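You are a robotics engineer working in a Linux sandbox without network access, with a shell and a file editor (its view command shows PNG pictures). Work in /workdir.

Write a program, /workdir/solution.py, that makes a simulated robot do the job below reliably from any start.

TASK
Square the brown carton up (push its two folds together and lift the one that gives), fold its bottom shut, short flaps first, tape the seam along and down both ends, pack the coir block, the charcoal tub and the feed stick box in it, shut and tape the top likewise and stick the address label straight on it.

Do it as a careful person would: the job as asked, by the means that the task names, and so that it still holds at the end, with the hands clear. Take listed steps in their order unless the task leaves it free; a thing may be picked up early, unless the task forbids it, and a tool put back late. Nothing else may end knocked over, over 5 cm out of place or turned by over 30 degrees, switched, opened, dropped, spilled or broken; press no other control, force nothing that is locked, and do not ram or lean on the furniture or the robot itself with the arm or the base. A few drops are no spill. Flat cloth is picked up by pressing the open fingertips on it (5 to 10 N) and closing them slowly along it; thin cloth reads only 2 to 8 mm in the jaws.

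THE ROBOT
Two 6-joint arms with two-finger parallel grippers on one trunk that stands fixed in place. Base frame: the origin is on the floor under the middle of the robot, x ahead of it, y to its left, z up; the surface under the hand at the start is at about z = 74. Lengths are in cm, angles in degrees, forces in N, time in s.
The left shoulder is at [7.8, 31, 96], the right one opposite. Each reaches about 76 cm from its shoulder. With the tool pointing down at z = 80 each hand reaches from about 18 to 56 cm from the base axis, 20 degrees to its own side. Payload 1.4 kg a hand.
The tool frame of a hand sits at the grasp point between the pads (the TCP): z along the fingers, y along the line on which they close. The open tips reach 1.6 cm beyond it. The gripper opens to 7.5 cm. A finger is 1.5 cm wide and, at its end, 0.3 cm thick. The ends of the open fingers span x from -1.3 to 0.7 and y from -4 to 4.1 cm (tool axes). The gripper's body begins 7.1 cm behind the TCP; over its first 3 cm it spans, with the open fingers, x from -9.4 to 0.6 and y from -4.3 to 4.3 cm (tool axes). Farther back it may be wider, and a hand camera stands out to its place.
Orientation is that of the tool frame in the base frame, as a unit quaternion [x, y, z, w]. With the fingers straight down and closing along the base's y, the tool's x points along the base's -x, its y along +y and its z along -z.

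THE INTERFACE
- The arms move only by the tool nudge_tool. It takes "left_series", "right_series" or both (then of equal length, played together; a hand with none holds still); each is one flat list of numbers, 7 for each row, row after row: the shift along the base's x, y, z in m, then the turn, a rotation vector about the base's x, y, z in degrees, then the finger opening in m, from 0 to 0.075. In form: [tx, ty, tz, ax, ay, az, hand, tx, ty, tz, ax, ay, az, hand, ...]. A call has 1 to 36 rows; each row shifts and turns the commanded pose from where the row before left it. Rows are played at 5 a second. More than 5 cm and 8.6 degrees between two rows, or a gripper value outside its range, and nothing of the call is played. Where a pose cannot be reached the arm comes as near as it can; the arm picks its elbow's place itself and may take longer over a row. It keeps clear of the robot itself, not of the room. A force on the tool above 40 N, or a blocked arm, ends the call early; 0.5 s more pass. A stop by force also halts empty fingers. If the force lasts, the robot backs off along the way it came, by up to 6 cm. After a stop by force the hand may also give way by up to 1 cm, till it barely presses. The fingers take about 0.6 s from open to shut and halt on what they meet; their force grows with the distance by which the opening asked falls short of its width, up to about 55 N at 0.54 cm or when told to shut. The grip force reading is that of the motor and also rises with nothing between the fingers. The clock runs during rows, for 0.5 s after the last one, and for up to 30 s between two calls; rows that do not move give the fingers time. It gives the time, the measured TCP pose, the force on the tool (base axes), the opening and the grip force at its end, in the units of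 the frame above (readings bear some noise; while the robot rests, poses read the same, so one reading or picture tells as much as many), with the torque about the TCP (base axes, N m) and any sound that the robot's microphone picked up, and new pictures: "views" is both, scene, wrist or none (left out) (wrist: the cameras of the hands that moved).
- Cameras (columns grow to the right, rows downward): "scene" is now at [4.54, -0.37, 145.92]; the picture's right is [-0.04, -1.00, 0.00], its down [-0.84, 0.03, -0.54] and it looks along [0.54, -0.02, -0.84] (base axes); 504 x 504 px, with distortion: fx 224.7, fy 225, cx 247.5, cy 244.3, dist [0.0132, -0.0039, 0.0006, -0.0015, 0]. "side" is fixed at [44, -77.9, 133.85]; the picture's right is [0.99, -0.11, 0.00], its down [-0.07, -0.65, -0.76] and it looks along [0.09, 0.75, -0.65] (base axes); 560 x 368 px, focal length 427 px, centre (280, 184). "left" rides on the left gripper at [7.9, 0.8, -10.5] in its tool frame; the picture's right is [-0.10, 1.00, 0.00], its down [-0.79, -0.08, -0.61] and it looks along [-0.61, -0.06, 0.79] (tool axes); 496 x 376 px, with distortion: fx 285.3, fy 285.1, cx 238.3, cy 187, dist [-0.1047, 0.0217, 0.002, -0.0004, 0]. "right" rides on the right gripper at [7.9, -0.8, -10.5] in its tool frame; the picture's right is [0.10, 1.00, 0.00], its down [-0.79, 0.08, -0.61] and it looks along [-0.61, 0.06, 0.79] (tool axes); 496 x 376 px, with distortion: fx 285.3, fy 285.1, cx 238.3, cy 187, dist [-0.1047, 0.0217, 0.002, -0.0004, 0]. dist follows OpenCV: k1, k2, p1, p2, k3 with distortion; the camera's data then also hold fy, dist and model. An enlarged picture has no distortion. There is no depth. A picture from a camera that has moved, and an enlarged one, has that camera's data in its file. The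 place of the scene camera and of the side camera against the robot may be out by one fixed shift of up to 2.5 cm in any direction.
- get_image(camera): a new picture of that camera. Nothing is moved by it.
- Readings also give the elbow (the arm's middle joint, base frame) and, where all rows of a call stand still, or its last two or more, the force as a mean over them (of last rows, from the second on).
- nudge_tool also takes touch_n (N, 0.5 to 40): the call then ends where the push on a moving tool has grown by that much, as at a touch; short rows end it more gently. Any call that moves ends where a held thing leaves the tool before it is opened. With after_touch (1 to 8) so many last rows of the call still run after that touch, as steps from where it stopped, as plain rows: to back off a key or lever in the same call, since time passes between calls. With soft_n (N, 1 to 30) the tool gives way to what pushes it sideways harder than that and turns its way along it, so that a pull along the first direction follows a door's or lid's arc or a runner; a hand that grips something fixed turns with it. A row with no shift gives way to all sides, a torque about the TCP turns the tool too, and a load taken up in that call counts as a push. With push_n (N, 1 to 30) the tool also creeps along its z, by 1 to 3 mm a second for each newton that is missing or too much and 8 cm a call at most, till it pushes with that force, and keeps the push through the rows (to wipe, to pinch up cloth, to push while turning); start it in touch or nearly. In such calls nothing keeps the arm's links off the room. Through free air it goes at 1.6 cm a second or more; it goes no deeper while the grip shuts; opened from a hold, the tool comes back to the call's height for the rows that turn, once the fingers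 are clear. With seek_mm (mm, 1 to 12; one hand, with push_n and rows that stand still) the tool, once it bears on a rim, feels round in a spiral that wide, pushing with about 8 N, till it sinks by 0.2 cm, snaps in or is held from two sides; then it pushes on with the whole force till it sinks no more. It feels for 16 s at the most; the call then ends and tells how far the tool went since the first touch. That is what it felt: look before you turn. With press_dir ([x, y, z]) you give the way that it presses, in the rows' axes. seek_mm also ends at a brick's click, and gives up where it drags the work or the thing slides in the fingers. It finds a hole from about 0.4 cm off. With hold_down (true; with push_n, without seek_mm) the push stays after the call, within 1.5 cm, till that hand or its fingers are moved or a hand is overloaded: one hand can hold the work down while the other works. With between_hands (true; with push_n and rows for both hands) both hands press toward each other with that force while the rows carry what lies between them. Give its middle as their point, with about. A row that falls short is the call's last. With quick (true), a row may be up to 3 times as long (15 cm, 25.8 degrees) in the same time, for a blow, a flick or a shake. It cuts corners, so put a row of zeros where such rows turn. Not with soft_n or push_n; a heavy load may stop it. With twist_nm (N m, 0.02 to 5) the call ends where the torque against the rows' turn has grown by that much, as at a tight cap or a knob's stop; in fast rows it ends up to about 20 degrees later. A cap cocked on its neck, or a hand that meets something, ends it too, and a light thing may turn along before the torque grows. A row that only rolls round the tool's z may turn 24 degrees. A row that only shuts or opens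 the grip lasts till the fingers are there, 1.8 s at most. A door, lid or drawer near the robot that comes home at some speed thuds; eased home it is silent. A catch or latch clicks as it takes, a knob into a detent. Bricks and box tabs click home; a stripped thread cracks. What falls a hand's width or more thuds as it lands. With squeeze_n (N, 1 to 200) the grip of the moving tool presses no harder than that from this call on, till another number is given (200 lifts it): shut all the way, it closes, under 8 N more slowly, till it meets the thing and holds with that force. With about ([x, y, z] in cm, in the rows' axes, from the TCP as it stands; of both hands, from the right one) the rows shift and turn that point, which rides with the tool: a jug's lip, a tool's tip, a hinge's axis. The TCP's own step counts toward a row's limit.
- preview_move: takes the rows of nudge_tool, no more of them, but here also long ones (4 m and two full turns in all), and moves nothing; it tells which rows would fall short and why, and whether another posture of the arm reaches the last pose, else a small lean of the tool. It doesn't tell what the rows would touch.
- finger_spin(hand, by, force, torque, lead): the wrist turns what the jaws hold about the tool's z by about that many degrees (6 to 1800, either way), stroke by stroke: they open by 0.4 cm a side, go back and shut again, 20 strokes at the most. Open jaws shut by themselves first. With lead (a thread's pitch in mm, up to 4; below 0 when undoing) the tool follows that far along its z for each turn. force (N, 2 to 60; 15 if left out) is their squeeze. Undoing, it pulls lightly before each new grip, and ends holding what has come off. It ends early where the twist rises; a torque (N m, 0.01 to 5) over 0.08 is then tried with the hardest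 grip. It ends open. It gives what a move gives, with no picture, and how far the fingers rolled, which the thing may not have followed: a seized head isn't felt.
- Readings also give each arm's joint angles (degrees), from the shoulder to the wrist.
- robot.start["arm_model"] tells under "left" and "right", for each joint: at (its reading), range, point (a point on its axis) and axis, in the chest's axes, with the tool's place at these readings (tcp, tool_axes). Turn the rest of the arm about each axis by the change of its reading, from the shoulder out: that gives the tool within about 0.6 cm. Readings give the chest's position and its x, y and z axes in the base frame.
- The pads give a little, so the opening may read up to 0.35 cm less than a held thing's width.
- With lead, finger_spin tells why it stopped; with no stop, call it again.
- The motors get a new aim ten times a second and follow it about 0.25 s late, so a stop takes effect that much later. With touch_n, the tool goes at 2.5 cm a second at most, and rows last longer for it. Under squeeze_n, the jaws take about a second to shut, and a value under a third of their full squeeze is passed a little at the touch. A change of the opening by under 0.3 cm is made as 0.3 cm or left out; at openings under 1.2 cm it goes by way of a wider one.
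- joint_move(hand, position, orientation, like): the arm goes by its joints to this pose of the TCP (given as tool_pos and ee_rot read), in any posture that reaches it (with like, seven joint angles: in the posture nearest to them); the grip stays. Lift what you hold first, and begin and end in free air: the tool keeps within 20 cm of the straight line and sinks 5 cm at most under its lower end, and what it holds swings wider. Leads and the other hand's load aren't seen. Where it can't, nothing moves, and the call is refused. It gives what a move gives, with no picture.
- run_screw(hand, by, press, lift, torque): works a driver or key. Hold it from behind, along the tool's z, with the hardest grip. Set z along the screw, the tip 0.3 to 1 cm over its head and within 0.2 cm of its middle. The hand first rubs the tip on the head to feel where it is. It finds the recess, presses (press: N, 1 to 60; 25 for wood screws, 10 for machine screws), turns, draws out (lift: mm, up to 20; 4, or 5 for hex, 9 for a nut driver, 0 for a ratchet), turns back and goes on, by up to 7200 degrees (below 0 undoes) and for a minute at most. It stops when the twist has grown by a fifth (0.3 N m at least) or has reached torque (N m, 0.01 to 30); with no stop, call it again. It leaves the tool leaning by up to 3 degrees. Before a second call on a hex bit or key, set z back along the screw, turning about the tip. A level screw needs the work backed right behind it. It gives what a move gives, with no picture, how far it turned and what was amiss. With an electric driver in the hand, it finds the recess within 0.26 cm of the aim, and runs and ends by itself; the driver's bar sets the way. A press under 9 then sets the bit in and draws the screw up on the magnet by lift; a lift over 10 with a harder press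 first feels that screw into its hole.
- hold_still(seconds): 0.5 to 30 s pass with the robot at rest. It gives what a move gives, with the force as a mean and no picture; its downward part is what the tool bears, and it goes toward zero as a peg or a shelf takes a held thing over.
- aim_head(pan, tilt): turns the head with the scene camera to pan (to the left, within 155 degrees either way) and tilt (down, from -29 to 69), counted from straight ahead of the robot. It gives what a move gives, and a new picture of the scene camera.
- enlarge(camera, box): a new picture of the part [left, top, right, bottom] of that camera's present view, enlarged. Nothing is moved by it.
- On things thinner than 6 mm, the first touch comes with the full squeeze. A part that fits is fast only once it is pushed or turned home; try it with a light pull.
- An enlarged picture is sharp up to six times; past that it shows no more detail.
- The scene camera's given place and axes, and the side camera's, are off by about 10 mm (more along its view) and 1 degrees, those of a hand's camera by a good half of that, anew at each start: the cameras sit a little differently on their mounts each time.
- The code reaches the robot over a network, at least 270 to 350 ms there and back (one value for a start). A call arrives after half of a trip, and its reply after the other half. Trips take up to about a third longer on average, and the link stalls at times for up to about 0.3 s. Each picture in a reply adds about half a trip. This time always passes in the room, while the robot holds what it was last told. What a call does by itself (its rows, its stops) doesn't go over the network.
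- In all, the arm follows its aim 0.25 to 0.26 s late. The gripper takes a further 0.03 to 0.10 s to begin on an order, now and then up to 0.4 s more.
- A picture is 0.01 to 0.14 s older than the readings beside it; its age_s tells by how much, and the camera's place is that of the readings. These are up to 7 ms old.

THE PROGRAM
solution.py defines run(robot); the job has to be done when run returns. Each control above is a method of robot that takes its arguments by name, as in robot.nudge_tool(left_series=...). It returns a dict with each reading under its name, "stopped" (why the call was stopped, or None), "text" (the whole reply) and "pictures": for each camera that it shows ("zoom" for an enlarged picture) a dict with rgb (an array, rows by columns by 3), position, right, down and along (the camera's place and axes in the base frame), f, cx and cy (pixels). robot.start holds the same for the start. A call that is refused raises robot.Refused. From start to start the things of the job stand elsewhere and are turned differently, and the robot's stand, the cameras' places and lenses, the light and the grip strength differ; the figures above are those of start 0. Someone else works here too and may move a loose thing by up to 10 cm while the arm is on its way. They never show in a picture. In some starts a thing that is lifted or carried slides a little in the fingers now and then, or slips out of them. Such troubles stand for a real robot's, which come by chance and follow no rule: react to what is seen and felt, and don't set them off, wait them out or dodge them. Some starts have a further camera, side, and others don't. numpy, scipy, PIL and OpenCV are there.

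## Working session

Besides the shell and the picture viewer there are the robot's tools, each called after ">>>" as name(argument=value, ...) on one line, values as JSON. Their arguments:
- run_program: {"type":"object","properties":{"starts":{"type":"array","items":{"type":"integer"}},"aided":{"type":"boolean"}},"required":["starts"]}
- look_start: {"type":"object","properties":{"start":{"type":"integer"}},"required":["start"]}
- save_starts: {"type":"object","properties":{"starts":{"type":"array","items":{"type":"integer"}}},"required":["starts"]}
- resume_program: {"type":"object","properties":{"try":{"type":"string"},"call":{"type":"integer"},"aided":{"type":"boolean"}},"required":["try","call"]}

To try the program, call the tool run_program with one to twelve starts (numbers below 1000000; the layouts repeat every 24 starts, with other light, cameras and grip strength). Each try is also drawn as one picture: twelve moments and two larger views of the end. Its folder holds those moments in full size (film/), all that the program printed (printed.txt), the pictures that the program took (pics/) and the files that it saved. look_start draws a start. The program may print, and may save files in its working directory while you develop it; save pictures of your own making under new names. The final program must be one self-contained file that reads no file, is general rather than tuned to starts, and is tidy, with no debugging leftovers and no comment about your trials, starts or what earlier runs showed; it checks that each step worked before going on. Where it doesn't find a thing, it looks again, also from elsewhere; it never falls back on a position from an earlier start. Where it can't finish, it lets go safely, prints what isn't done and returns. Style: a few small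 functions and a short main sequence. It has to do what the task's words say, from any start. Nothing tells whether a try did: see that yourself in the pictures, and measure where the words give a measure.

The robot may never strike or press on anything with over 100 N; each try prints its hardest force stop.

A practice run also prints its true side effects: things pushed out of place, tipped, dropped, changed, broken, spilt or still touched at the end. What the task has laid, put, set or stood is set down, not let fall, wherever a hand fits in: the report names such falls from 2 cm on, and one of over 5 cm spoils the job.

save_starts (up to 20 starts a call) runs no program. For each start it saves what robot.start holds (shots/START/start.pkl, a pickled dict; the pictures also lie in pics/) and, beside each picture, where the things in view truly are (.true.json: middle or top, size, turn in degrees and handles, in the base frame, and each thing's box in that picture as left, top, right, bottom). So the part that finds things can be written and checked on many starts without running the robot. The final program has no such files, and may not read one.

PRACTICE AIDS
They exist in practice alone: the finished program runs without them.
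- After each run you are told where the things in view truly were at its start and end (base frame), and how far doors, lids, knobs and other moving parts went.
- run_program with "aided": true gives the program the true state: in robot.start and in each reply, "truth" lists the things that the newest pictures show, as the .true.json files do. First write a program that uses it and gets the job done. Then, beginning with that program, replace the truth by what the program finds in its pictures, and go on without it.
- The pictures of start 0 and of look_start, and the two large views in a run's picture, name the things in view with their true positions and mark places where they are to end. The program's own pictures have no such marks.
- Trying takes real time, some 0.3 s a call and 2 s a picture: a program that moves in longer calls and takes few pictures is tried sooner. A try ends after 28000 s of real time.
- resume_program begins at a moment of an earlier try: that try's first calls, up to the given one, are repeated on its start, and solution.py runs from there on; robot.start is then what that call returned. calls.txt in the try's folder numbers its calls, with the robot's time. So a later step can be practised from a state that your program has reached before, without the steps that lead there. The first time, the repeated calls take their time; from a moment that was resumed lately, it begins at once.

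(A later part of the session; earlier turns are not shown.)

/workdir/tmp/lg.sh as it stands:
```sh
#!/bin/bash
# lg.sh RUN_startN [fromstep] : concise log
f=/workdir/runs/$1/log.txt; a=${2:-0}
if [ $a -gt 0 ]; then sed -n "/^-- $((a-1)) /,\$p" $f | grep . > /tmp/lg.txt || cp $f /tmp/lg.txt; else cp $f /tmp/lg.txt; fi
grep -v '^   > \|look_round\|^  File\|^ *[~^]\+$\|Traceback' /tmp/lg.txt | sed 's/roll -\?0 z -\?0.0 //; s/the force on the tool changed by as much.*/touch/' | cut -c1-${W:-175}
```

>>> run_program(starts=[8,9,10,11,12,13,14,15], aided=true)

```text
start 8: the program ran to its end; ended at 640 s after 204 calls; force stops 0; side effects: none; picture: runs/074_start8/film.png
truly, at the start (base frame, cm): brown carton middle [40.8, -21.9, 74.2], turned -69.0 degrees; coir block middle [37.4, 1.9, 75.8], turned -6.0 degrees; brown carton inside top [36.6, -23.5, 81.8], turned -69.0 degrees; charcoal tub middle [50.0, -3.5, 76.8], turned -12.0 degrees; feed stick box middle [49.1, 7.5, 75.5], turned 154.0 degrees; address label middle [63.6, 3.3, 81.5], turned -84.0 degrees; brown carton left bottom flap middle [31.6, -21.6, 74.8], turned to 0.0 degrees (shut 90.0, open 0.0); brown carton front bottom flap middle [32.5, -25.1, 74.2], turned to 0.0 degrees (shut 90.0, open 0.0); brown carton left wall middle [39.5, -18.6, 74.8], turned to 2.0 degrees (shut 90.0, open 0.0); brown carton left top flap middle [47.4, -15.5, 74.8], turned to 0.0 degrees (shut 90.0, open 0.0); brown carton back bottom flap middle [37.8, -39.0, 75.1], turned to 0.0 degrees (shut 90.0, open 0.0); brown carton front top flap middle [49.1, -18.7, 74.2], turned to 0.0 degrees (shut 90.0, open 0.0); brown carton back wall middle [46.1, -35.9, 75.1], turned to 178.0 degrees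 (shut 90.0, open 0.0); brown carton back top flap middle [54.4, -32.7, 75.1], turned to 0.0 degrees (shut 90.0, open 0.0); green tape gun middle [48.8, -59.1, 76.9], turned 10.0 degrees
truly, at the end (base frame, cm): brown carton middle [39.1, -23.5, 75.9], turned 24.0 degrees; coir block middle [37.4, 1.9, 75.8], turned -6.0 degrees; brown carton inside top [40.7, -27.1, 83.9], turned 24.0 degrees; charcoal tub middle [50.7, -2.3, 76.8], turned -10.0 degrees; feed stick box middle [49.1, 7.5, 75.5], turned 154.0 degrees; address label middle [63.6, 3.3, 81.5], turned -84.0 degrees; green tape gun middle [39.2, -63.6, 76.9], turned 42.0 degrees; brown carton left bottom flap middle [38.5, -32.4, 80.2], turned to 24.1 degrees (shut 90.0, open 0.0); brown carton left wall middle [34.3, -25.3, 80.9], turned to 37.8 degrees (shut 90.0, open 0.0); brown carton front bottom flap middle [42.7, -31.4, 75.2], turned to -19.9 degrees (shut 90.0, open 0.0); brown carton left top flap middle [30.8, -17.5, 80.3], turned to 0.9 degrees (shut 90.0, open 0.0)
truly, parts that move: brown carton left bottom flap turns from 90 (shut) to 0 (open) degrees: 0 at the start, -0.2 to 44.2 on the way, 24.1 at the end; brown carton front bottom flap turns from 90 (shut) to 0 (open) degrees: 0 at the start, -28.4 to 0.4 on the way, -19.9 at the end; brown carton left wall turns from 90 (shut) to 0 (open) degrees: 2 at the start, 2 to 135 on the way, 37.8 at the end; brown carton left top flap turns from 90 (shut) to 0 (open) degrees: 0 at the start, 0 to 0.9 on the way, 0.9 at the end; brown carton back bottom flap turns from 90 (shut) to 0 (open) degrees: 0 at the start, -18.2 to 0 on the way, -9.1 at the end; brown carton front top flap turns from 90 (shut) to 0 (open) degrees: 0 at the start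, -9.4 to 1.5 on the way, -7.1 at the end; brown carton back wall turns from 90 (shut) to 0 (open) degrees: 178 at the start, 45 to 178 on the way, 142.2 at the end; brown carton back top flap turns from 90 (shut) to 0 (open) degrees: 0 at the start, -1.2 to 1.1 on the way, -1.2 at the end
step 4 FAILED Failed('found no way to square the carton') troubles 3 real 780

start 9: the program ran to its end; ended at 1843 s after 544 calls; force stops 0; side effects: none; picture: runs/074_start9/film.png
truly, at the start (base frame, cm): coir block middle [27.6, 2.9, 75.8], turned -126.0 degrees; brown carton inside top [29.4, -19.8, 81.8], turned -67.0 degrees; charcoal tub middle [38.4, 6.5, 76.8], turned -103.0 degrees; feed stick box middle [39.4, 15.5, 75.5], turned -171.0 degrees; address label middle [50.4, 8.6, 81.5], turned -93.0 degrees; brown carton front bottom flap middle [25.3, -21.6, 74.2], turned to 0.0 degrees (shut 90.0, open 0.0); brown carton left bottom flap middle [24.3, -18.2, 74.8], turned to 0.0 degrees (shut 90.0, open 0.0); brown carton left wall middle [32.1, -14.9, 74.8], turned to 2.0 degrees (shut 90.0, open 0.0); brown carton back wall middle [39.4, -31.8, 75.1], turned to 178.0 degrees (shut 90.0, open 0.0); brown carton back bottom flap middle [31.3, -35.4, 75.1], turned to 0.0 degrees (shut 90.0, open 0.0); brown carton front top flap middle [41.6, -14.6, 74.2], turned to 0.0 degrees (shut 90.0, open 0.0); brown carton left top flap middle [39.9, -11.5, 74.8], turned to 0.0 degrees (shut 90.0, open 0.0); brown carton back top flap middle [47.6, -28.3, 75.1], turned to 0.0 degrees (shut 90.0, open 0.0); green tape gun middle [40.9, -51.7, 76.9], turned -11.0 degrees; label feeder middle [53.0, 8.5, 77.7], turned -93.0 degrees
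truly, at the end (base frame, cm): brown carton middle [48.0, -17.9, 79.2], turned -61.0 degrees; coir block middle [45.7, -20.1, 76.5], turned 117.0 degrees; brown carton inside top [41.3, -21.6, 74.8], turned -61.0 degrees; charcoal tub middle [39.8, -22.0, 77.1], turned 57.0 degrees; feed stick box middle [43.1, -28.4, 76.2], turned -61.0 degrees; address label middle [39.7, -19.1, 84.5], turned -150.0 degrees; green tape gun middle [40.4, -51.5, 76.9], turned -13.0 degrees; brown carton back wall middle [34.9, -25.9, 79.2], turned to 92.6 degrees (shut 90.0, open 0.0); brown carton back top flap middle [38.3, -24.1, 84.3], turned to 90.3 degrees (shut 90.0, open 0.0); brown carton right wall middle [46.9, -31.7, 79.2], turned to 87.4 degrees (shut 90.0, open 0.0)
truly, parts that move: brown carton front bottom flap turns from 90 (shut) to 0 (open) degrees: 0 at the start, -2 to 90.5 on the way, 90 at the end; brown carton left bottom flap turns from 90 (shut) to 0 (open) degrees: 0 at the start, -0.3 to 164.2 on the way, 89.7 at the end; brown carton left wall turns from 90 (shut) to 0 (open) degrees: 2 at the start, 2 to 135 on the way, 87.4 at the end; brown carton back wall turns from 90 (shut) to 0 (open) degrees: 178 at the start, 45 to 178 on the way, 92.6 at the end; brown carton back bottom flap turns from 90 (shut) to 0 (open) degrees: 0 at the start, -19.9 to 90.3 on the way, 90 at the end; brown carton front top flap turns from 90 (shut) to 0 (open) degrees: 0 at the start, -2.1 to 90.5 on the way, 90.5 at the end; brown carton left top flap turns from 90 (shut) to 0 (open) degrees: 0 at the start, 0 to 162.6 on the way, 98.9 at the end; brown carton back top flap turns from 90 (shut) to 0 (open) degrees: 0 at the start, -0.7 to 90.4 on the way, 90.3 at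 the end
step 15 ok troubles 2 real 2381

start 10: the program ran to its end; ended at 1163 s after 363 calls; force stops 0; side effects: none; picture: runs/074_start10/film.png
truly, at the start (base frame, cm): brown carton middle [38.1, -12.9, 74.2], turned -97.0 degrees; coir block middle [34.0, 3.0, 75.8], turned -2.0 degrees; brown carton inside top [33.7, -12.4, 81.8], turned -97.0 degrees; charcoal tub middle [32.6, 13.4, 76.8], turned -83.0 degrees; feed stick box middle [46.1, 5.8, 75.5], turned -90.0 degrees; address label middle [55.9, 6.2, 81.5], turned -116.0 degrees; brown carton left bottom flap middle [30.1, -8.4, 74.8], turned to 0.0 degrees (shut 90.0, open 0.0); brown carton front bottom flap middle [29.3, -11.8, 74.2], turned to 0.0 degrees (shut 90.0, open 0.0); brown carton left wall middle [38.5, -9.5, 74.8], turned to 2.0 degrees (shut 90.0, open 0.0); brown carton back bottom flap middle [27.4, -26.7, 75.1], turned to 0.0 degrees (shut 90.0, open 0.0); brown carton back wall middle [36.2, -27.8, 75.1], turned to 178.0 degrees (shut 90.0, open 0.0); brown carton left top flap middle [46.9, -10.5, 74.8], turned to 0.0 degrees (shut 90.0, open 0.0); brown carton front top flap middle [46.9, -14.1, 74.2], turned to 0.0 degrees (shut 90.0, open 0.0); brown carton back top flap middle [45.0, -28.9, 75.1], turned to 0.0 degrees (shut 90.0, open 0.0); label feeder middle [58.2, 5.0, 77.7], turned -116.0 degrees; green tape gun middle [45.7, -46.8, 76.9], turned 6.0 degrees
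truly, at the end (base frame, cm): brown carton middle [48.8, -21.3, 79.2], turned -62.0 degrees; coir block middle [46.5, -24.0, 76.5], turned -67.0 degrees; brown carton inside top [42.0, -24.9, 74.8], turned -62.0 degrees; charcoal tub middle [32.6, 13.4, 76.8], turned -83.0 degrees; feed stick box middle [46.1, 5.8, 75.5], turned -90.0 degrees; address label middle [55.9, 6.2, 81.5], turned -116.0 degrees; green tape gun middle [38.7, -63.3, 76.9], turned 33.0 degrees; brown carton back top flap middle [35.5, -29.1, 88.1], turned to -0.5 degrees (shut 90.0, open 0.0); brown carton right top flap middle [47.5, -35.2, 87.7], turned to -1.5 degrees (shut 90.0, open 0.0); brown carton back wall middle [35.5, -29.1, 79.2], turned to 92.6 degrees (shut 90.0, open 0.0); brown carton right wall middle [47.4, -35.1, 79.2], turned to 87.4 degrees (shut 90.0, open 0.0); brown carton back bottom flap middle [38.9, -27.3, 74.2], turned to 90.3 degrees (shut 90.0, open 0.0); brown carton right bottom flap middle [45.5, -31.8, 74.6], turned to 90.0 degrees (shut 90.0, open 0.0)
truly, parts that move: brown carton left bottom flap turns from 90 (shut) to 0 (open) degrees: 0 at the start, 0 to 165 on the way, 90 at the end; brown carton front bottom flap turns from 90 (shut) to 0 (open) degrees: 0 at the start, -3.6 to 90.4 on the way, 90.3 at the end; brown carton left wall turns from 90 (shut) to 0 (open) degrees: 2 at the start, 2 to 135 on the way, 87.4 at the end; brown carton back bottom flap turns from 90 (shut) to 0 (open) degrees: 0 at the start, -16.6 to 90.3 on the way, 90.3 at the end; brown carton back wall turns from 90 (shut) to 0 (open) degrees: 178 at the start, 45 to 178 on the way, 92.6 at the end; brown carton left top flap turns from 90 (shut) to 0 (open) degrees: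 0 at the start, 0 to 0 on the way, 0 at the end; brown carton front top flap turns from 90 (shut) to 0 (open) degrees: 0 at the start, -0.7 to 1.8 on the way, 0.7 at the end; brown carton back top flap turns from 90 (shut) to 0 (open) degrees: 0 at the start, -2.1 to 5 on the way, -0.5 at the end
step 9 FAILED Failed('the hand met something on its way to the feed stick box') troubles 3 real 1436

start 11: the program ran to its end; ended at 1751 s after 520 calls; force stops 0; side effects: none; picture: runs/074_start11/film.png
truly, at the start (base frame, cm): brown carton middle [37.3, -18.7, 74.2], turned -81.0 degrees; coir block middle [40.1, -0.9, 75.8], turned -3.0 degrees; brown carton inside top [32.9, -19.4, 81.8], turned -81.0 degrees; charcoal tub middle [29.0, 4.2, 76.8], turned -21.0 degrees; feed stick box middle [41.3, 8.9, 75.5], turned -36.0 degrees; address label middle [56.0, 2.8, 81.5], turned -110.0 degrees; brown carton left wall middle [36.7, -15.2, 74.8], turned to 2.0 degrees (shut 90.0, open 0.0); brown carton front bottom flap middle [28.5, -20.1, 74.2], turned to 0.0 degrees (shut 90.0, open 0.0); brown carton left bottom flap middle [28.4, -16.6, 74.8], turned to 0.0 degrees (shut 90.0, open 0.0); brown carton back wall middle [39.7, -33.5, 75.1], turned to 178.0 degrees (shut 90.0, open 0.0); brown carton front top flap middle [46.1, -17.3, 74.2], turned to 0.0 degrees (shut 90.0, open 0.0); brown carton left top flap middle [45.1, -13.9, 74.8], turned to 0.0 degrees (shut 90.0, open 0.0); brown carton back bottom flap middle [30.9, -34.9, 75.1], turned to 0.0 degrees (shut 90.0, open 0.0); brown carton back top flap middle [48.5, -32.1, 75.1], turned to 0.0 degrees (shut 90.0, open 0.0); label feeder middle [58.5, 1.9, 77.7], turned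 -110.0 degrees; green tape gun middle [45.2, -59.7, 76.9], turned 5.0 degrees
truly, at the end (base frame, cm): brown carton middle [47.9, -21.5, 89.5], turned -57.0 degrees; coir block middle [40.1, -0.9, 75.8], turned -3.0 degrees; brown carton inside top [51.7, -19.1, 81.9], turned -57.0 degrees; charcoal tub middle [29.0, 4.2, 76.8], turned -21.0 degrees; feed stick box middle [41.3, 8.9, 75.5], turned -36.0 degrees; address label middle [56.0, 2.8, 81.5], turned -110.0 degrees; green tape gun middle [38.0, -63.1, 76.9], turned 35.0 degrees; brown carton front top flap middle [40.5, -26.3, 89.6], turned to -0.7 degrees (shut 90.0, open 0.0); brown carton right top flap middle [47.0, -35.8, 81.9], turned to 0.0 degrees (shut 90.0, open 0.0); brown carton back top flap middle [40.8, -26.9, 74.2], turned to 0.9 degrees (shut 90.0, open 0.0)
truly, parts that move: brown carton left wall turns from 90 (shut) to 0 (open) degrees: 2 at the start, 2 to 135 on the way, 87.4 at the end; brown carton front bottom flap turns from 90 (shut) to 0 (open) degrees: 0 at the start, -4.3 to 90.5 on the way, 89.9 at the end; brown carton left bottom flap turns from 90 (shut) to 0 (open) degrees: 0 at the start, -0.1 to 164.8 on the way, 92.9 at the end; brown carton back wall turns from 90 (shut) to 0 (open) degrees: 178 at the start, 45 to 178 on the way, 92.6 at the end; brown carton front top flap turns from 90 (shut) to 0 (open) degrees: 0 at the start, -2 to 1.6 on the way, -0.7 at the end; brown carton left top flap turns from 90 (shut) to 0 (open) degrees: 0 at the start, 0 to 0 on the way, 0 at the end; brown carton back bottom flap turns from 90 (shut) to 0 (open) degrees: 0 at the start, -17.7 to 90.4 on the way, 89.8 at the end; brown carton back top flap turns from 90 (shut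) to 0 (open) degrees: 0 at the start, -1.4 to 7.1 on the way, 0.9 at the end
step 7 FAILED Failed('the carton does not stand the right way up') troubles 3 real 2194

start 12: the program ran to its end; ended at 1793 s after 542 calls; force stops 0; side effects: none; picture: runs/074_start12/film.png
truly, at the start (base frame, cm): brown carton middle [49.6, -8.8, 74.2], turned -120.0 degrees; coir block middle [37.0, 11.8, 75.8], turned -161.0 degrees; brown carton inside top [45.7, -6.6, 81.8], turned -120.0 degrees; charcoal tub middle [35.7, 21.2, 76.8], turned -146.0 degrees; feed stick box middle [49.6, 18.5, 75.5], turned 111.0 degrees; address label middle [61.0, 14.3, 81.5], turned -111.0 degrees; brown carton back bottom flap middle [34.5, -17.4, 75.1], turned to 0.0 degrees (shut 90.0, open 0.0); brown carton front bottom flap middle [41.9, -4.4, 74.2], turned to 0.0 degrees (shut 90.0, open 0.0); brown carton back wall middle [42.2, -21.8, 75.1], turned to 178.0 degrees (shut 90.0, open 0.0); brown carton left bottom flap middle [44.0, -1.5, 74.8], turned to 0.0 degrees (shut 90.0, open 0.0); brown carton left wall middle [51.3, -5.7, 74.8], turned to 2.0 degrees (shut 90.0, open 0.0); brown carton back top flap middle [49.9, -26.2, 75.1], turned to 0.0 degrees (shut 90.0, open 0.0); brown carton front top flap middle [57.3, -13.2, 74.2], turned to 0.0 degrees (shut 90.0, open 0.0); brown carton left top flap middle [58.7, -9.9, 74.8], turned to 0.0 degrees (shut 90.0, open 0.0); label feeder middle [63.4, 13.4, 77.7], turned -111.0 degrees; green tape gun middle [50.2, -45.0, 76.9], turned 13.0 degrees
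truly, at the end (base frame, cm): brown carton middle [48.3, -16.7, 79.2], turned -62.0 degrees; coir block middle [46.0, -18.7, 76.5], turned 116.0 degrees; brown carton inside top [41.5, -20.3, 74.8], turned -62.0 degrees; charcoal tub middle [40.0, -20.4, 77.1], turned -173.0 degrees; feed stick box middle [43.1, -26.8, 76.2], turned -61.0 degrees; address label middle [39.7, -17.8, 84.5], turned -152.0 degrees; brown carton back wall middle [35.0, -24.5, 79.2], turned to 92.6 degrees (shut 90.0, open 0.0); brown carton back top flap middle [38.4, -22.7, 84.3], turned to 90.3 degrees (shut 90.0, open 0.0); brown carton right top flap middle [45.0, -27.1, 83.8], turned to 91.6 degrees (shut 90.0, open 0.0); green tape gun middle [49.9, -44.7, 76.9], turned 13.0 degrees; brown carton right wall middle [46.9, -30.4, 79.2], turned to 87.4 degrees (shut 90.0, open 0.0)
truly, parts that move: brown carton back bottom flap turns from 90 (shut) to 0 (open) degrees: 0 at the start, -16 to 90.4 on the way, 90 at the end; brown carton front bottom flap turns from 90 (shut) to 0 (open) degrees: 0 at the start, -4 to 90.5 on the way, 90 at the end; brown carton back wall turns from 90 (shut) to 0 (open) degrees: 178 at the start, 45 to 178 on the way, 92.6 at the end; brown carton left bottom flap turns from 90 (shut) to 0 (open) degrees: 0 at the start, -0.4 to 165.2 on the way, 89.7 at the end; brown carton left wall turns from 90 (shut) to 0 (open) degrees: 2 at the start, 2 to 135 on the way, 87.4 at the end; brown carton back top flap turns from 90 (shut) to 0 (open) degrees: 0 at the start, -1.3 to 90.4 on the way, 90.3 at the end; brown carton front top flap turns from 90 (shut) to 0 (open) degrees: 0 at the start, -0.2 to 90.6 on the way, 90.5 at the end; brown carton left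 top flap turns from 90 (shut) to 0 (open) degrees: 0 at the start, 0 to 163.9 on the way, 99.8 at the end
step 15 ok troubles 0 real 2352

start 13: the program ran to its end; ended at 1788 s after 533 calls; force stops 0; side effects: none; picture: runs/074_start13/film.png
truly, at the start (base frame, cm): brown carton middle [29.4, -17.4, 74.2], turned -80.0 degrees; coir block middle [27.7, 9.2, 75.8], turned -64.0 degrees; brown carton inside top [25.0, -18.1, 81.8], turned -80.0 degrees; charcoal tub middle [43.9, 0.4, 76.8], turned 34.0 degrees; feed stick box middle [40.2, 11.3, 75.5], turned 119.0 degrees; address label middle [53.6, 7.9, 81.5], turned -96.0 degrees; brown carton back wall middle [31.9, -32.2, 75.1], turned to 178.0 degrees (shut 90.0, open 0.0); brown carton left wall middle [28.8, -13.9, 74.8], turned to 2.0 degrees (shut 90.0, open 0.0); brown carton back top flap middle [40.7, -30.7, 75.1], turned to 0.0 degrees (shut 90.0, open 0.0); brown carton front top flap middle [38.2, -15.9, 74.2], turned to 0.0 degrees (shut 90.0, open 0.0); brown carton left top flap middle [37.2, -12.5, 74.8], turned to 0.0 degrees (shut 90.0, open 0.0); brown carton right wall middle [32.5, -35.6, 74.4], turned to 2.0 degrees (shut 90.0, open 0.0); brown carton back bottom flap middle [23.1, -33.6, 75.1], turned to 0.0 degrees (shut 90.0, open 0.0); brown carton front bottom flap middle [20.7, -18.8, 74.2], turned to 0.0 degrees (shut 90.0, open 0.0); brown carton left bottom flap middle [20.5, -15.3, 74.8], turned to 0.0 degrees (shut 90.0, open 0.0); brown carton right top flap middle [40.9, -34.2, 74.4], turned to -0.0 degrees (shut 90.0, open 0.0)
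truly, at the end (base frame, cm): brown carton middle [47.4, -18.1, 79.2], turned -61.0 degrees; coir block middle [45.4, -20.3, 76.5], turned 118.0 degrees; brown carton inside top [40.7, -21.9, 74.8], turned -61.0 degrees; charcoal tub middle [39.3, -22.0, 77.1], turned -168.0 degrees; feed stick box middle [42.5, -28.6, 76.2], turned 120.0 degrees; address label middle [39.7, -19.2, 84.5], turned -150.0 degrees; green tape gun middle [39.2, -52.6, 76.9], turned -3.0 degrees; brown carton back wall middle [34.4, -26.2, 79.2], turned to 92.6 degrees (shut 90.0, open 0.0); brown carton back top flap middle [37.7, -24.3, 84.3], turned to 90.3 degrees (shut 90.0, open 0.0); brown carton right top flap middle [44.4, -28.7, 83.9], turned to 91.0 degrees (shut 90.0, open 0.0); brown carton right wall middle [46.4, -31.9, 79.2], turned to 87.4 degrees (shut 90.0, open 0.0)
truly, parts that move: brown carton back wall turns from 90 (shut) to 0 (open) degrees: 178 at the start, 45 to 178 on the way, 92.6 at the end; brown carton left wall turns from 90 (shut) to 0 (open) degrees: 2 at the start, 2 to 135 on the way, 87.4 at the end; brown carton back top flap turns from 90 (shut) to 0 (open) degrees: 0 at the start, -1.5 to 90.4 on the way, 90.3 at the end; brown carton front top flap turns from 90 (shut) to 0 (open) degrees: 0 at the start, -0.8 to 90.5 on the way, 90.4 at the end; brown carton left top flap turns from 90 (shut) to 0 (open) degrees: 0 at the start, 0 to 161.4 on the way, 98.2 at the end; brown carton right wall turns from 90 (shut) to 0 (open) degrees: 2 at the start, 2 to 135 on the way, 87.4 at the end; brown carton back bottom flap turns from 90 (shut) to 0 (open) degrees: 0 at the start, -18.9 to 90.4 on the way, 90 at the end; brown carton front bottom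 flap turns from 90 (shut) to 0 (open) degrees: 0 at the start, -2.1 to 90.5 on the way, 90 at the end
step 15 ok troubles 1 real 2461

start 14: the program ran to its end; ended at 2039 s after 623 calls; force stops 0; side effects: none; picture: runs/074_start14/film.png
truly, at the start (base frame, cm): brown carton middle [38.9, -15.9, 74.2], turned -70.0 degrees; coir block middle [31.7, 2.8, 75.8], turned 160.0 degrees; brown carton inside top [34.7, -17.4, 81.8], turned -70.0 degrees; charcoal tub middle [32.5, 16.0, 76.8], turned 10.0 degrees; feed stick box middle [45.1, 11.5, 75.5], turned -94.0 degrees; address label middle [57.8, 9.7, 81.5], turned -88.0 degrees; brown carton left wall middle [37.7, -12.6, 74.8], turned to 2.0 degrees (shut 90.0, open 0.0); brown carton left bottom flap middle [29.7, -15.5, 74.8], turned to 0.0 degrees (shut 90.0, open 0.0); brown carton front bottom flap middle [30.6, -18.9, 74.2], turned to 0.0 degrees (shut 90.0, open 0.0); brown carton left top flap middle [45.7, -9.7, 74.8], turned to 0.0 degrees (shut 90.0, open 0.0); brown carton front top flap middle [47.2, -12.8, 74.2], turned to 0.0 degrees (shut 90.0, open 0.0); brown carton back wall middle [44.0, -30.0, 75.1], turned to 178.0 degrees (shut 90.0, open 0.0); brown carton back bottom flap middle [35.7, -33.0, 75.1], turned to 0.0 degrees (shut 90.0, open 0.0); brown carton back top flap middle [52.4, -26.9, 75.1], turned to 0.0 degrees (shut 90.0, open 0.0); label feeder middle [60.4, 9.8, 77.7], turned -88.0 degrees; green tape gun middle [45.3, -52.0, 76.9], turned 8.0 degrees
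truly, at the end (base frame, cm): coir block middle [47.0, -19.7, 76.5], turned 117.0 degrees; brown carton inside top [42.2, -21.1, 74.8], turned -63.0 degrees; charcoal tub middle [41.0, -21.5, 77.1], turned 6.0 degrees; feed stick box middle [44.0, -27.9, 76.2], turned -64.0 degrees; address label middle [40.9, -18.5, 84.5], turned -152.0 degrees; green tape gun middle [44.8, -52.3, 76.9], turned 9.0 degrees; brown carton back wall middle [35.6, -25.2, 79.2], turned to 92.5 degrees (shut 90.0, open 0.0); brown carton back top flap middle [39.0, -23.4, 84.3], turned to 90.3 degrees (shut 90.0, open 0.0); brown carton right wall middle [47.4, -31.4, 79.2], turned to 87.5 degrees (shut 90.0, open 0.0)
truly, parts that move: brown carton left wall turns from 90 (shut) to 0 (open) degrees: 2 at the start, 2 to 135 on the way, 87.5 at the end; brown carton left bottom flap turns from 90 (shut) to 0 (open) degrees: 0 at the start, 0 to 165.3 on the way, 89.7 at the end; brown carton front bottom flap turns from 90 (shut) to 0 (open) degrees: 0 at the start, -3.6 to 90.5 on the way, 90 at the end; brown carton left top flap turns from 90 (shut) to 0 (open) degrees: 0 at the start, -0.9 to 163.2 on the way, 98.7 at the end; brown carton front top flap turns from 90 (shut) to 0 (open) degrees: 0 at the start, -1.4 to 90.5 on the way, 90.5 at the end; brown carton back wall turns from 90 (shut) to 0 (open) degrees: 178 at the start, 45 to 178 on the way, 92.5 at the end; brown carton back bottom flap turns from 90 (shut) to 0 (open) degrees: 0 at the start, -19.3 to 90.4 on the way, 90 at the end; brown carton back top flap turns from 90 (shut) to 0 (open) degrees: 0 at the start, -0.6 to 90.4 on the way, 90.3 at the end
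step 15 ok troubles 2 real 2626

start 15: the program ran to its end; ended at 1939 s after 624 calls; force stops 0; side effects: none; picture: runs/074_start15/film.png
truly, at the start (base frame, cm): brown carton middle [43.0, -9.5, 74.2], turned -90.0 degrees; coir block middle [34.0, 8.0, 75.8], turned -2.0 degrees; brown carton inside top [38.5, -9.5, 81.8], turned -90.0 degrees; charcoal tub middle [30.6, 17.8, 76.8], turned 121.0 degrees; feed stick box middle [45.0, 12.5, 75.5], turned -94.0 degrees; address label middle [54.5, 12.0, 81.5], turned -90.0 degrees; brown carton front bottom flap middle [34.1, -9.5, 74.2], turned to 0.0 degrees (shut 90.0, open 0.0); brown carton left bottom flap middle [34.5, -6.0, 74.8], turned to 0.0 degrees (shut 90.0, open 0.0); brown carton back bottom flap middle [34.1, -24.5, 75.1], turned to 0.0 degrees (shut 90.0, open 0.0); brown carton left wall middle [43.0, -6.0, 74.8], turned to 2.0 degrees (shut 90.0, open 0.0); brown carton right bottom flap middle [34.5, -28.0, 74.4], turned to -0.0 degrees (shut 90.0, open 0.0); brown carton back wall middle [43.0, -24.5, 75.1], turned to 178.0 degrees (shut 90.0, open 0.0); brown carton right wall middle [43.0, -28.0, 74.4], turned to 2.0 degrees (shut 90.0, open 0.0); brown carton left top flap middle [51.5, -6.0, 74.8], turned to 0.0 degrees (shut 90.0, open 0.0); brown carton front top flap middle [51.9, -9.5, 74.2], turned to 0.0 degrees (shut 90.0, open 0.0); label feeder middle [57.1, 12.0, 77.7], turned -90.0 degrees
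truly, at the end (base frame, cm): coir block middle [47.3, -19.8, 76.5], turned -58.0 degrees; brown carton inside top [42.5, -21.4, 74.8], turned -58.0 degrees; charcoal tub middle [41.0, -21.5, 77.1], turned -164.0 degrees; feed stick box middle [44.9, -28.1, 76.2], turned 122.0 degrees; address label middle [40.8, -18.7, 84.5], turned -148.0 degrees; green tape gun middle [45.2, -46.0, 76.9], turned 6.0 degrees; brown carton back wall middle [36.2, -25.9, 79.2], turned to 92.1 degrees (shut 90.0, open 0.0); brown carton back top flap middle [39.5, -23.9, 84.3], turned to 90.3 degrees (shut 90.0, open 0.0); brown carton right top flap middle [46.4, -28.0, 83.9], turned to 90.8 degrees (shut 90.0, open 0.0); brown carton right wall middle [48.5, -31.2, 79.2], turned to 87.9 degrees (shut 90.0, open 0.0)
truly, parts that move: brown carton front bottom flap turns from 90 (shut) to 0 (open) degrees: 0 at the start, -4 to 90.5 on the way, 90 at the end; brown carton left bottom flap turns from 90 (shut) to 0 (open) degrees: 0 at the start, 0 to 163.8 on the way, 89.7 at the end; brown carton back bottom flap turns from 90 (shut) to 0 (open) degrees: 0 at the start, -18.1 to 90.3 on the way, 90 at the end; brown carton left wall turns from 90 (shut) to 0 (open) degrees: 2 at the start, 2 to 135 on the way, 87.9 at the end; brown carton right bottom flap turns from 90 (shut) to 0 (open) degrees: -0 at the start, -0.8 to 165.1 on the way, 89.7 at the end; brown carton back wall turns from 90 (shut) to 0 (open) degrees: 178 at the start, 45 to 178 on the way, 92.1 at the end; brown carton right wall turns from 90 (shut) to 0 (open) degrees: 2 at the start, 2 to 135 on the way, 87.9 at the end; brown carton left top flap turns from 90 (shut) to 0 (open) degrees: 0 at the start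, 0 to 161 on the way, 97.8 at the end
step 15 ok troubles 5 real 2554
```

```bash
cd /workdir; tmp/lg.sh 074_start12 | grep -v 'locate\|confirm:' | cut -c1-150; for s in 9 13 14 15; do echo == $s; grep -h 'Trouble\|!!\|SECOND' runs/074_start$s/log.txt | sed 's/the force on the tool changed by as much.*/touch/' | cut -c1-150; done
```

```text
-- 0 find the things done, call 42, t 143, real 143
-- 1 lay the tape gun ready done, call 55, t 175, real 174
    again P(49.6,-8.7,74.0;-29) P(49.5,-8.5,74.0;-29)
    again P(49.6,-8.7,74.0;-29) P(49.6,-8.5,74.0;-29)
    saw C[ 46.6 -14.1 -30.8   0. ] ang 32  q0.97  err [-0.   0.4 -0.  -0. ] ang +1 
    saw C[ 46.8 -13.8 -31.4   0. ] ang 90  q0.92  err [-0.1 -0.  -0.3  0. ] ang +3 
-- 2 square the carton up done, call 89, t 281, real 293
    saw C[ 42.5 -17.6  16.4  90. ] ang 81 bb=-3 q0.94  err [0.  0.3 0.1 0.1] ang +0 
-- 3 stand it bottom up done, call 102, t 316, real 358
    held 12 w0.26 F52 C[ 42.7 -18.2  15.2  89.9] ang 82 bb=-4 fb=-4 lb=44
    saw C[ 42.5 -17.8  15.5  90. ] ang 83 bb=-4 fb=-2 lb=20 q0.94  err [-0.1  0.4  0.1  0. ] ang +1 
    held 0 w0.26 F52 C[ 42.5 -17.9  15.7  89.8] roll 0 z -0.1 ang 83 bb=-4 lb=23 rb=44
    saw C[ 42.5 -17.6  15.3  90. ] ang 83 bb=-4 fb=-2 lb=20 rb=20 q0.96  err [-0.1  0.4 -0.1 -0.1] ang +1 
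    saw C[ 42.  -20.   31.3  90. ] ang 81 bb=-5 lb=20 rb=20 q0.96  err [-0.1  0.4 -0.2  0. ] ang +0 
    saw C[ 42.3 -20.   32.2  90. ] ang 87 bb=-6 lb=54 rb=53 q0.92  err [-0.1  0.4 -0.5  0.2] ang -0 
    held 0 w3.22 F2 C[ 42.7 -20.9  33.   90. ] roll 0 z -0.1 ang 87 bb=-5 lb=148 rb=54
    saw C[ 41.8 -19.2  32.2  90. ] ang 87 bb=-6 lb=83 rb=53 q0.94  err [-0.1  0.4  0.  -0.1] ang -0 
    held 20 w3.14 F2 C[ 42.2 -20.   32.3  89.9] roll 0 z -0.1 ang 87 bb=-5 lb=149 rb=54
    saw C[ 41.4 -18.6  31.   90. ] ang 88 bb=-6 lb=101 rb=53 q0.93  err [-0.1  0.4  0.1  0.1] ang +1 
  !! #175 overbend:1742 set_. ['stopped in row 2 (left hand): the held thing left the tool; the commanded pose is now the measured one']
    held 0 w1.68 F4 C[ 42.2 -19.6  33.7  90.7] roll -7 z -0.1 ang 85 bb=-5 lb=165 rb=54
    saw C[ 41.5 -18.5  32.3  90. ] ang 87 bb=-6 lb=109 rb=52 q0.94  err [-0.2  0.5 -0.3  0. ] ang -0 
  !! #185 overbend:1742 set_. ['stopped in row 2 (right hand): the held thing left the tool; the commanded pose is now the measured one']
    held 0 w1.73 F4 C[ 41.3 -17.6  30.   89.7] roll 6 z -0.1 ang 87 bb=-5 lb=97 rb=164
    saw C[ 41.7 -18.4  30.4  90. ] ang 88 bb=-6 lb=97 rb=94 q0.91  err [-0.1  0.4  0.2  0.1] ang +1 rb 94/97
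-- 4 fold the bottom's short flaps done, call 191, t 624, real 747
    held 0 w0.26 F52 C[ 42.  -18.7  30.5  90.6] roll -1 z -0.1 ang 89 bb=-5 fb=71 lb=97 rb=90
    saw C[ 41.7 -18.4  30.1  90. ] ang 87 bb=-6 fb=38 lb=97 rb=94 q0.92  err [-0.1  0.5 -0.3 -0. ] ang +0 rb 94/90
    held 12 w0.28 F52 C[ 41.9 -18.9  29.5  89.3] roll -0 z -0.1 ang 87 bb=68 fb=36 lb=97 rb=90
    saw C[ 41.7 -18.4  30.3  90. ] ang 88 bb=35 fb=38 lb=97 rb=94 q0.84  err [-0.2  0.4  0.1 -0.1] ang +0 rb 94/90
    saw C[ 41.4 -18.5  31.1  90. ] ang 88 bb=46 fb=47 lb=97 rb=94 q0.85  err [-0.2  0.4  0.4 -0.1] ang +0 
-- 5 fold the bottom's long flaps done, call 230, t 746, real 895
    saw C[ 41.5 -18.5  31.1  90. ] ang 87 bb=90 fb=90 lb=97 rb=94 q0.91  err [-0.2  0.4  0.4  0.1] ang -0 
    saw C[ 41.9 -18.6  32.4  90. ] ang 87 bb=86 fb=79 lb=97 rb=94 q0.95  err [-0.1  0.4  0.  -0.4] ang -0 fb 79/90
-- 6 tape the bottom done, call 273, t 884, real 1115
    saw C[ 48.7 -18.1  28.5 180. ] ang 88 bb=90 fb=90 lb=90 rb=90 q0.95  err [ 0.1  0.4  0.5 -0.4] ang +0 
    saw C[ 42.6 -20.3  28.4 270. ] ang 88 bb=90 fb=90 lb=90 rb=90 bt=3 lt=-3 q0.83  err [-0.2  0.3 -0.1 -0.1] ang +0 
-- 7 turn the carton upright done, call 302, t 986, real 1240
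    saw C[ 42.4 -20.5  29.  270. ] ang 88 bb=90 fb=90 lb=90 rb=90 bt=2 ft=-2 lt=-4 q0.88  err [-0.2  0.2  0.9  0. ] ang +0 
-- 8 pack the coir block done, call 336, t 1082, real 1351
    saw C[ 42.3 -20.5  28.4 270. ] ang 88 bb=90 fb=90 lb=90 rb=90 lt=-3 q0.96  err [-0.1  0.3  0.6  0. ] ang +0 
-- 9 pack the feed stick box done, call 367, t 1175, real 1465
    saw C[ 42.  -20.7  28.3 270. ] ang 87 bb=90 fb=90 lb=90 rb=90 lt=-3 q0.95  err [-0.1  0.2  0.3  0. ] ang -1 
-- 10 pack the charcoal tub done, call 397, t 1263, real 1545
    saw C[ 42.  -20.6  28.6 270. ] ang 88 bb=90 fb=90 lb=90 rb=90 lt=52 rt=53 q0.96  err [-0.2  0.3  0.6  0. ] ang +0 
    held 20 w2.05 F12 C[ 42.3 -21.2  28.7 269.9] roll -4 z 0.0 ang 87 bb=90 fb=90 lb=90 rb=90 lt=164 rt=55
    saw C[ 42.  -20.7  28.2 270. ] ang 87 bb=90 fb=90 lb=90 rb=90 lt=99 rt=52 q0.95  err [-0.2  0.3 -0.1  0. ] ang -0 
    held 20 w3.52 F14 C[ 41.8 -20.3  27.5 270.1] roll 0 z -0.1 ang 87 bb=90 fb=90 lb=90 rb=90 lt=100 rt=144
    saw C[ 41.7 -20.2  27.9 270. ] ang 87 bb=90 fb=90 lb=90 rb=90 lt=101 rt=84 q0.95  err [-0.1  0.3 -0.1 -0. ] ang -1 
-- 11 fold the top's short flaps done, call 428, t 1401, real 1748
    held 0 w0.28 F52 C[ 41.8 -20.5  28.1 270.1] ang 87 bb=90 fb=90 lb=90 rb=90 ft=73 lt=100 rt=88
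    saw C[ 41.5 -20.3  27.6 270. ] ang 88 bb=90 fb=90 lb=90 rb=90 ft=36 lt=101 rt=84 q0.86  err [-0.1  0.4  0.  -0. ] ang +1 rt 84/88
    held 12 w0.28 F52 C[ 41.8 -20.8  27.4 270.1] ang 87 bb=90 fb=90 lb=90 rb=90 bt=73 ft=38 lt=100 rt=89
    saw C[ 41.6 -20.2  27.9 270. ] ang 87 bb=90 fb=90 lb=90 rb=90 bt=41 ft=35 lt=101 rt=84 q0.81  err [-0.2  0.4  0.4 -0. ] ang -1 rt 84/89
    saw C[ 41.6 -20.2  28.  270. ] ang 88 bb=90 fb=90 lb=90 rb=90 bt=46 ft=46 lt=101 rt=84 q0.85  err [-0.1  0.4  0.5 -0. ] ang +0 rt 84/89
-- 12 fold the top's long flaps done, call 465, t 1523, real 1915
    saw C[ 41.6 -20.3  28.1 270. ] ang 88 bb=90 fb=90 lb=90 rb=90 bt=90 ft=90 lt=101 rt=84 q0.88  err [-0.1  0.2  0.3 -0. ] ang +0 rt 84/91
    saw C[ 41.6 -20.3  28.  270. ] ang 87 bb=90 fb=90 lb=90 rb=90 bt=83 ft=90 lt=101 rt=84 q0.93  err [-0.1  0.4  0.1 -0.1] ang -0 bt 83/90 rt 84/92
-- 13 tape the top done, call 507, t 1660, real 2172
-- 14 put the tape gun back done, call 520, t 1693, real 2209
-- 15 stick the label on done, call 542, t 1793, real 2352
== 9
  !! #154 overbend:1742 set_. ['stopped in row 2 (left hand): the held thing left the tool; the commanded pose is now the measured one']
  !! #164 overbend:1742 set_. ['stopped in row 2 (left hand): the held thing left the tool; the commanded pose is now the measured one']
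  !! #185 overbend:1742 set_. ['stopped in row 2 (right hand): the held thing left the tool; the commanded pose is now the measured one']
  !! #302 pick_up:1128 feel. ["stopped in row 7 (left hand): touch
  !! #303 pick_up:1128 feel. ["stopped in row 2 (left hand): touch
Trouble: the hand met something on its way to the coir block.
  !! #503 pick_up:1128 feel. ["stopped in row 8 (right hand): touch
  !! #504 pick_up:1128 feel. ["stopped in row 3 (right hand): touch
Trouble: the hand met something on its way to the tape gun.
== 13
  !! #48 leave_gun:1810 trav. ['stopped in row 14 (right hand): the held thing left the tool; the commanded pose is now the measured one']
Trouble: a move was stopped in row 14 (right hand): the held thing left the tool.
  !! #163 overbend:1742 set_. ['stopped in row 4 (left hand): the held thing left the tool; the commanded pose is now the measured one']
  !! #184 overbend:1742 set_. ['stopped in row 2 (left hand): the held thing left the tool; the commanded pose is now the measured one']
  !! #194 overbend:1742 set_. ['stopped in row 1 (right hand): the held thing left the tool; the commanded pose is now the measured one']
== 14
Trouble: the carton did not stay square.
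  !! #194 overbend:1742 set_. ['stopped in row 1 (left hand): the held thing left the tool; the commanded pose is now the measured one']
  !! #217 overbend:1742 set_. ['stopped in row 1 (left hand): the held thing left the tool; the commanded pose is now the measured one']
  !! #228 overbend:1742 set_. ['stopped in row 2 (right hand): the held thing left the tool; the commanded pose is now the measured one']
Trouble: the carton does not stand the right way up.
    SECOND CONFIRM FAILED tape gun
== 15
  !! #159 overbend:1742 set_. ['stopped in row 2 (left hand): the held thing left the tool; the commanded pose is now the measured one']
  !! #170 overbend:1742 set_. ['stopped in row 1 (left hand): the held thing left the tool; the commanded pose is now the measured one']
  !! #193 overbend:1742 set_. ['stopped in row 2 (right hand): the held thing left the tool; the commanded pose is now the measured one']
    SECOND CONFIRM FAILED coir block
Trouble: the hand missed the coir block.
  !! #347 pick_up:1128 feel. ["stopped in row 4 (left hand): touch
  !! #348 pick_up:1128 feel. ["stopped in row 3 (left hand): touch
Trouble: the hand met something on its way to the feed stick box.
  !! #359 pick_up:1128 feel. ["stopped in row 3 (left hand): touch
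  !! #360 pick_up:1128 feel. ["stopped in row 3 (left hand): touch
Trouble: the hand met something on its way to the feed stick box.
  !! #509 tape_seam:1958 trav. ['stopped in row 7 (right hand): the held thing left the tool; the commanded pose is now the measured one']
Trouble: a move was stopped in row 7 (right hand): the held thing left the tool.
  !! #522 pick_up:1128 feel. ["stopped in row 8 (right hand): touch
  !! #523 pick_up:1128 feel. ["stopped in row 2 (right hand): touch
Trouble: the hand met something on its way to the tape gun.
    SECOND CONFIRM FAILED tape gun
```

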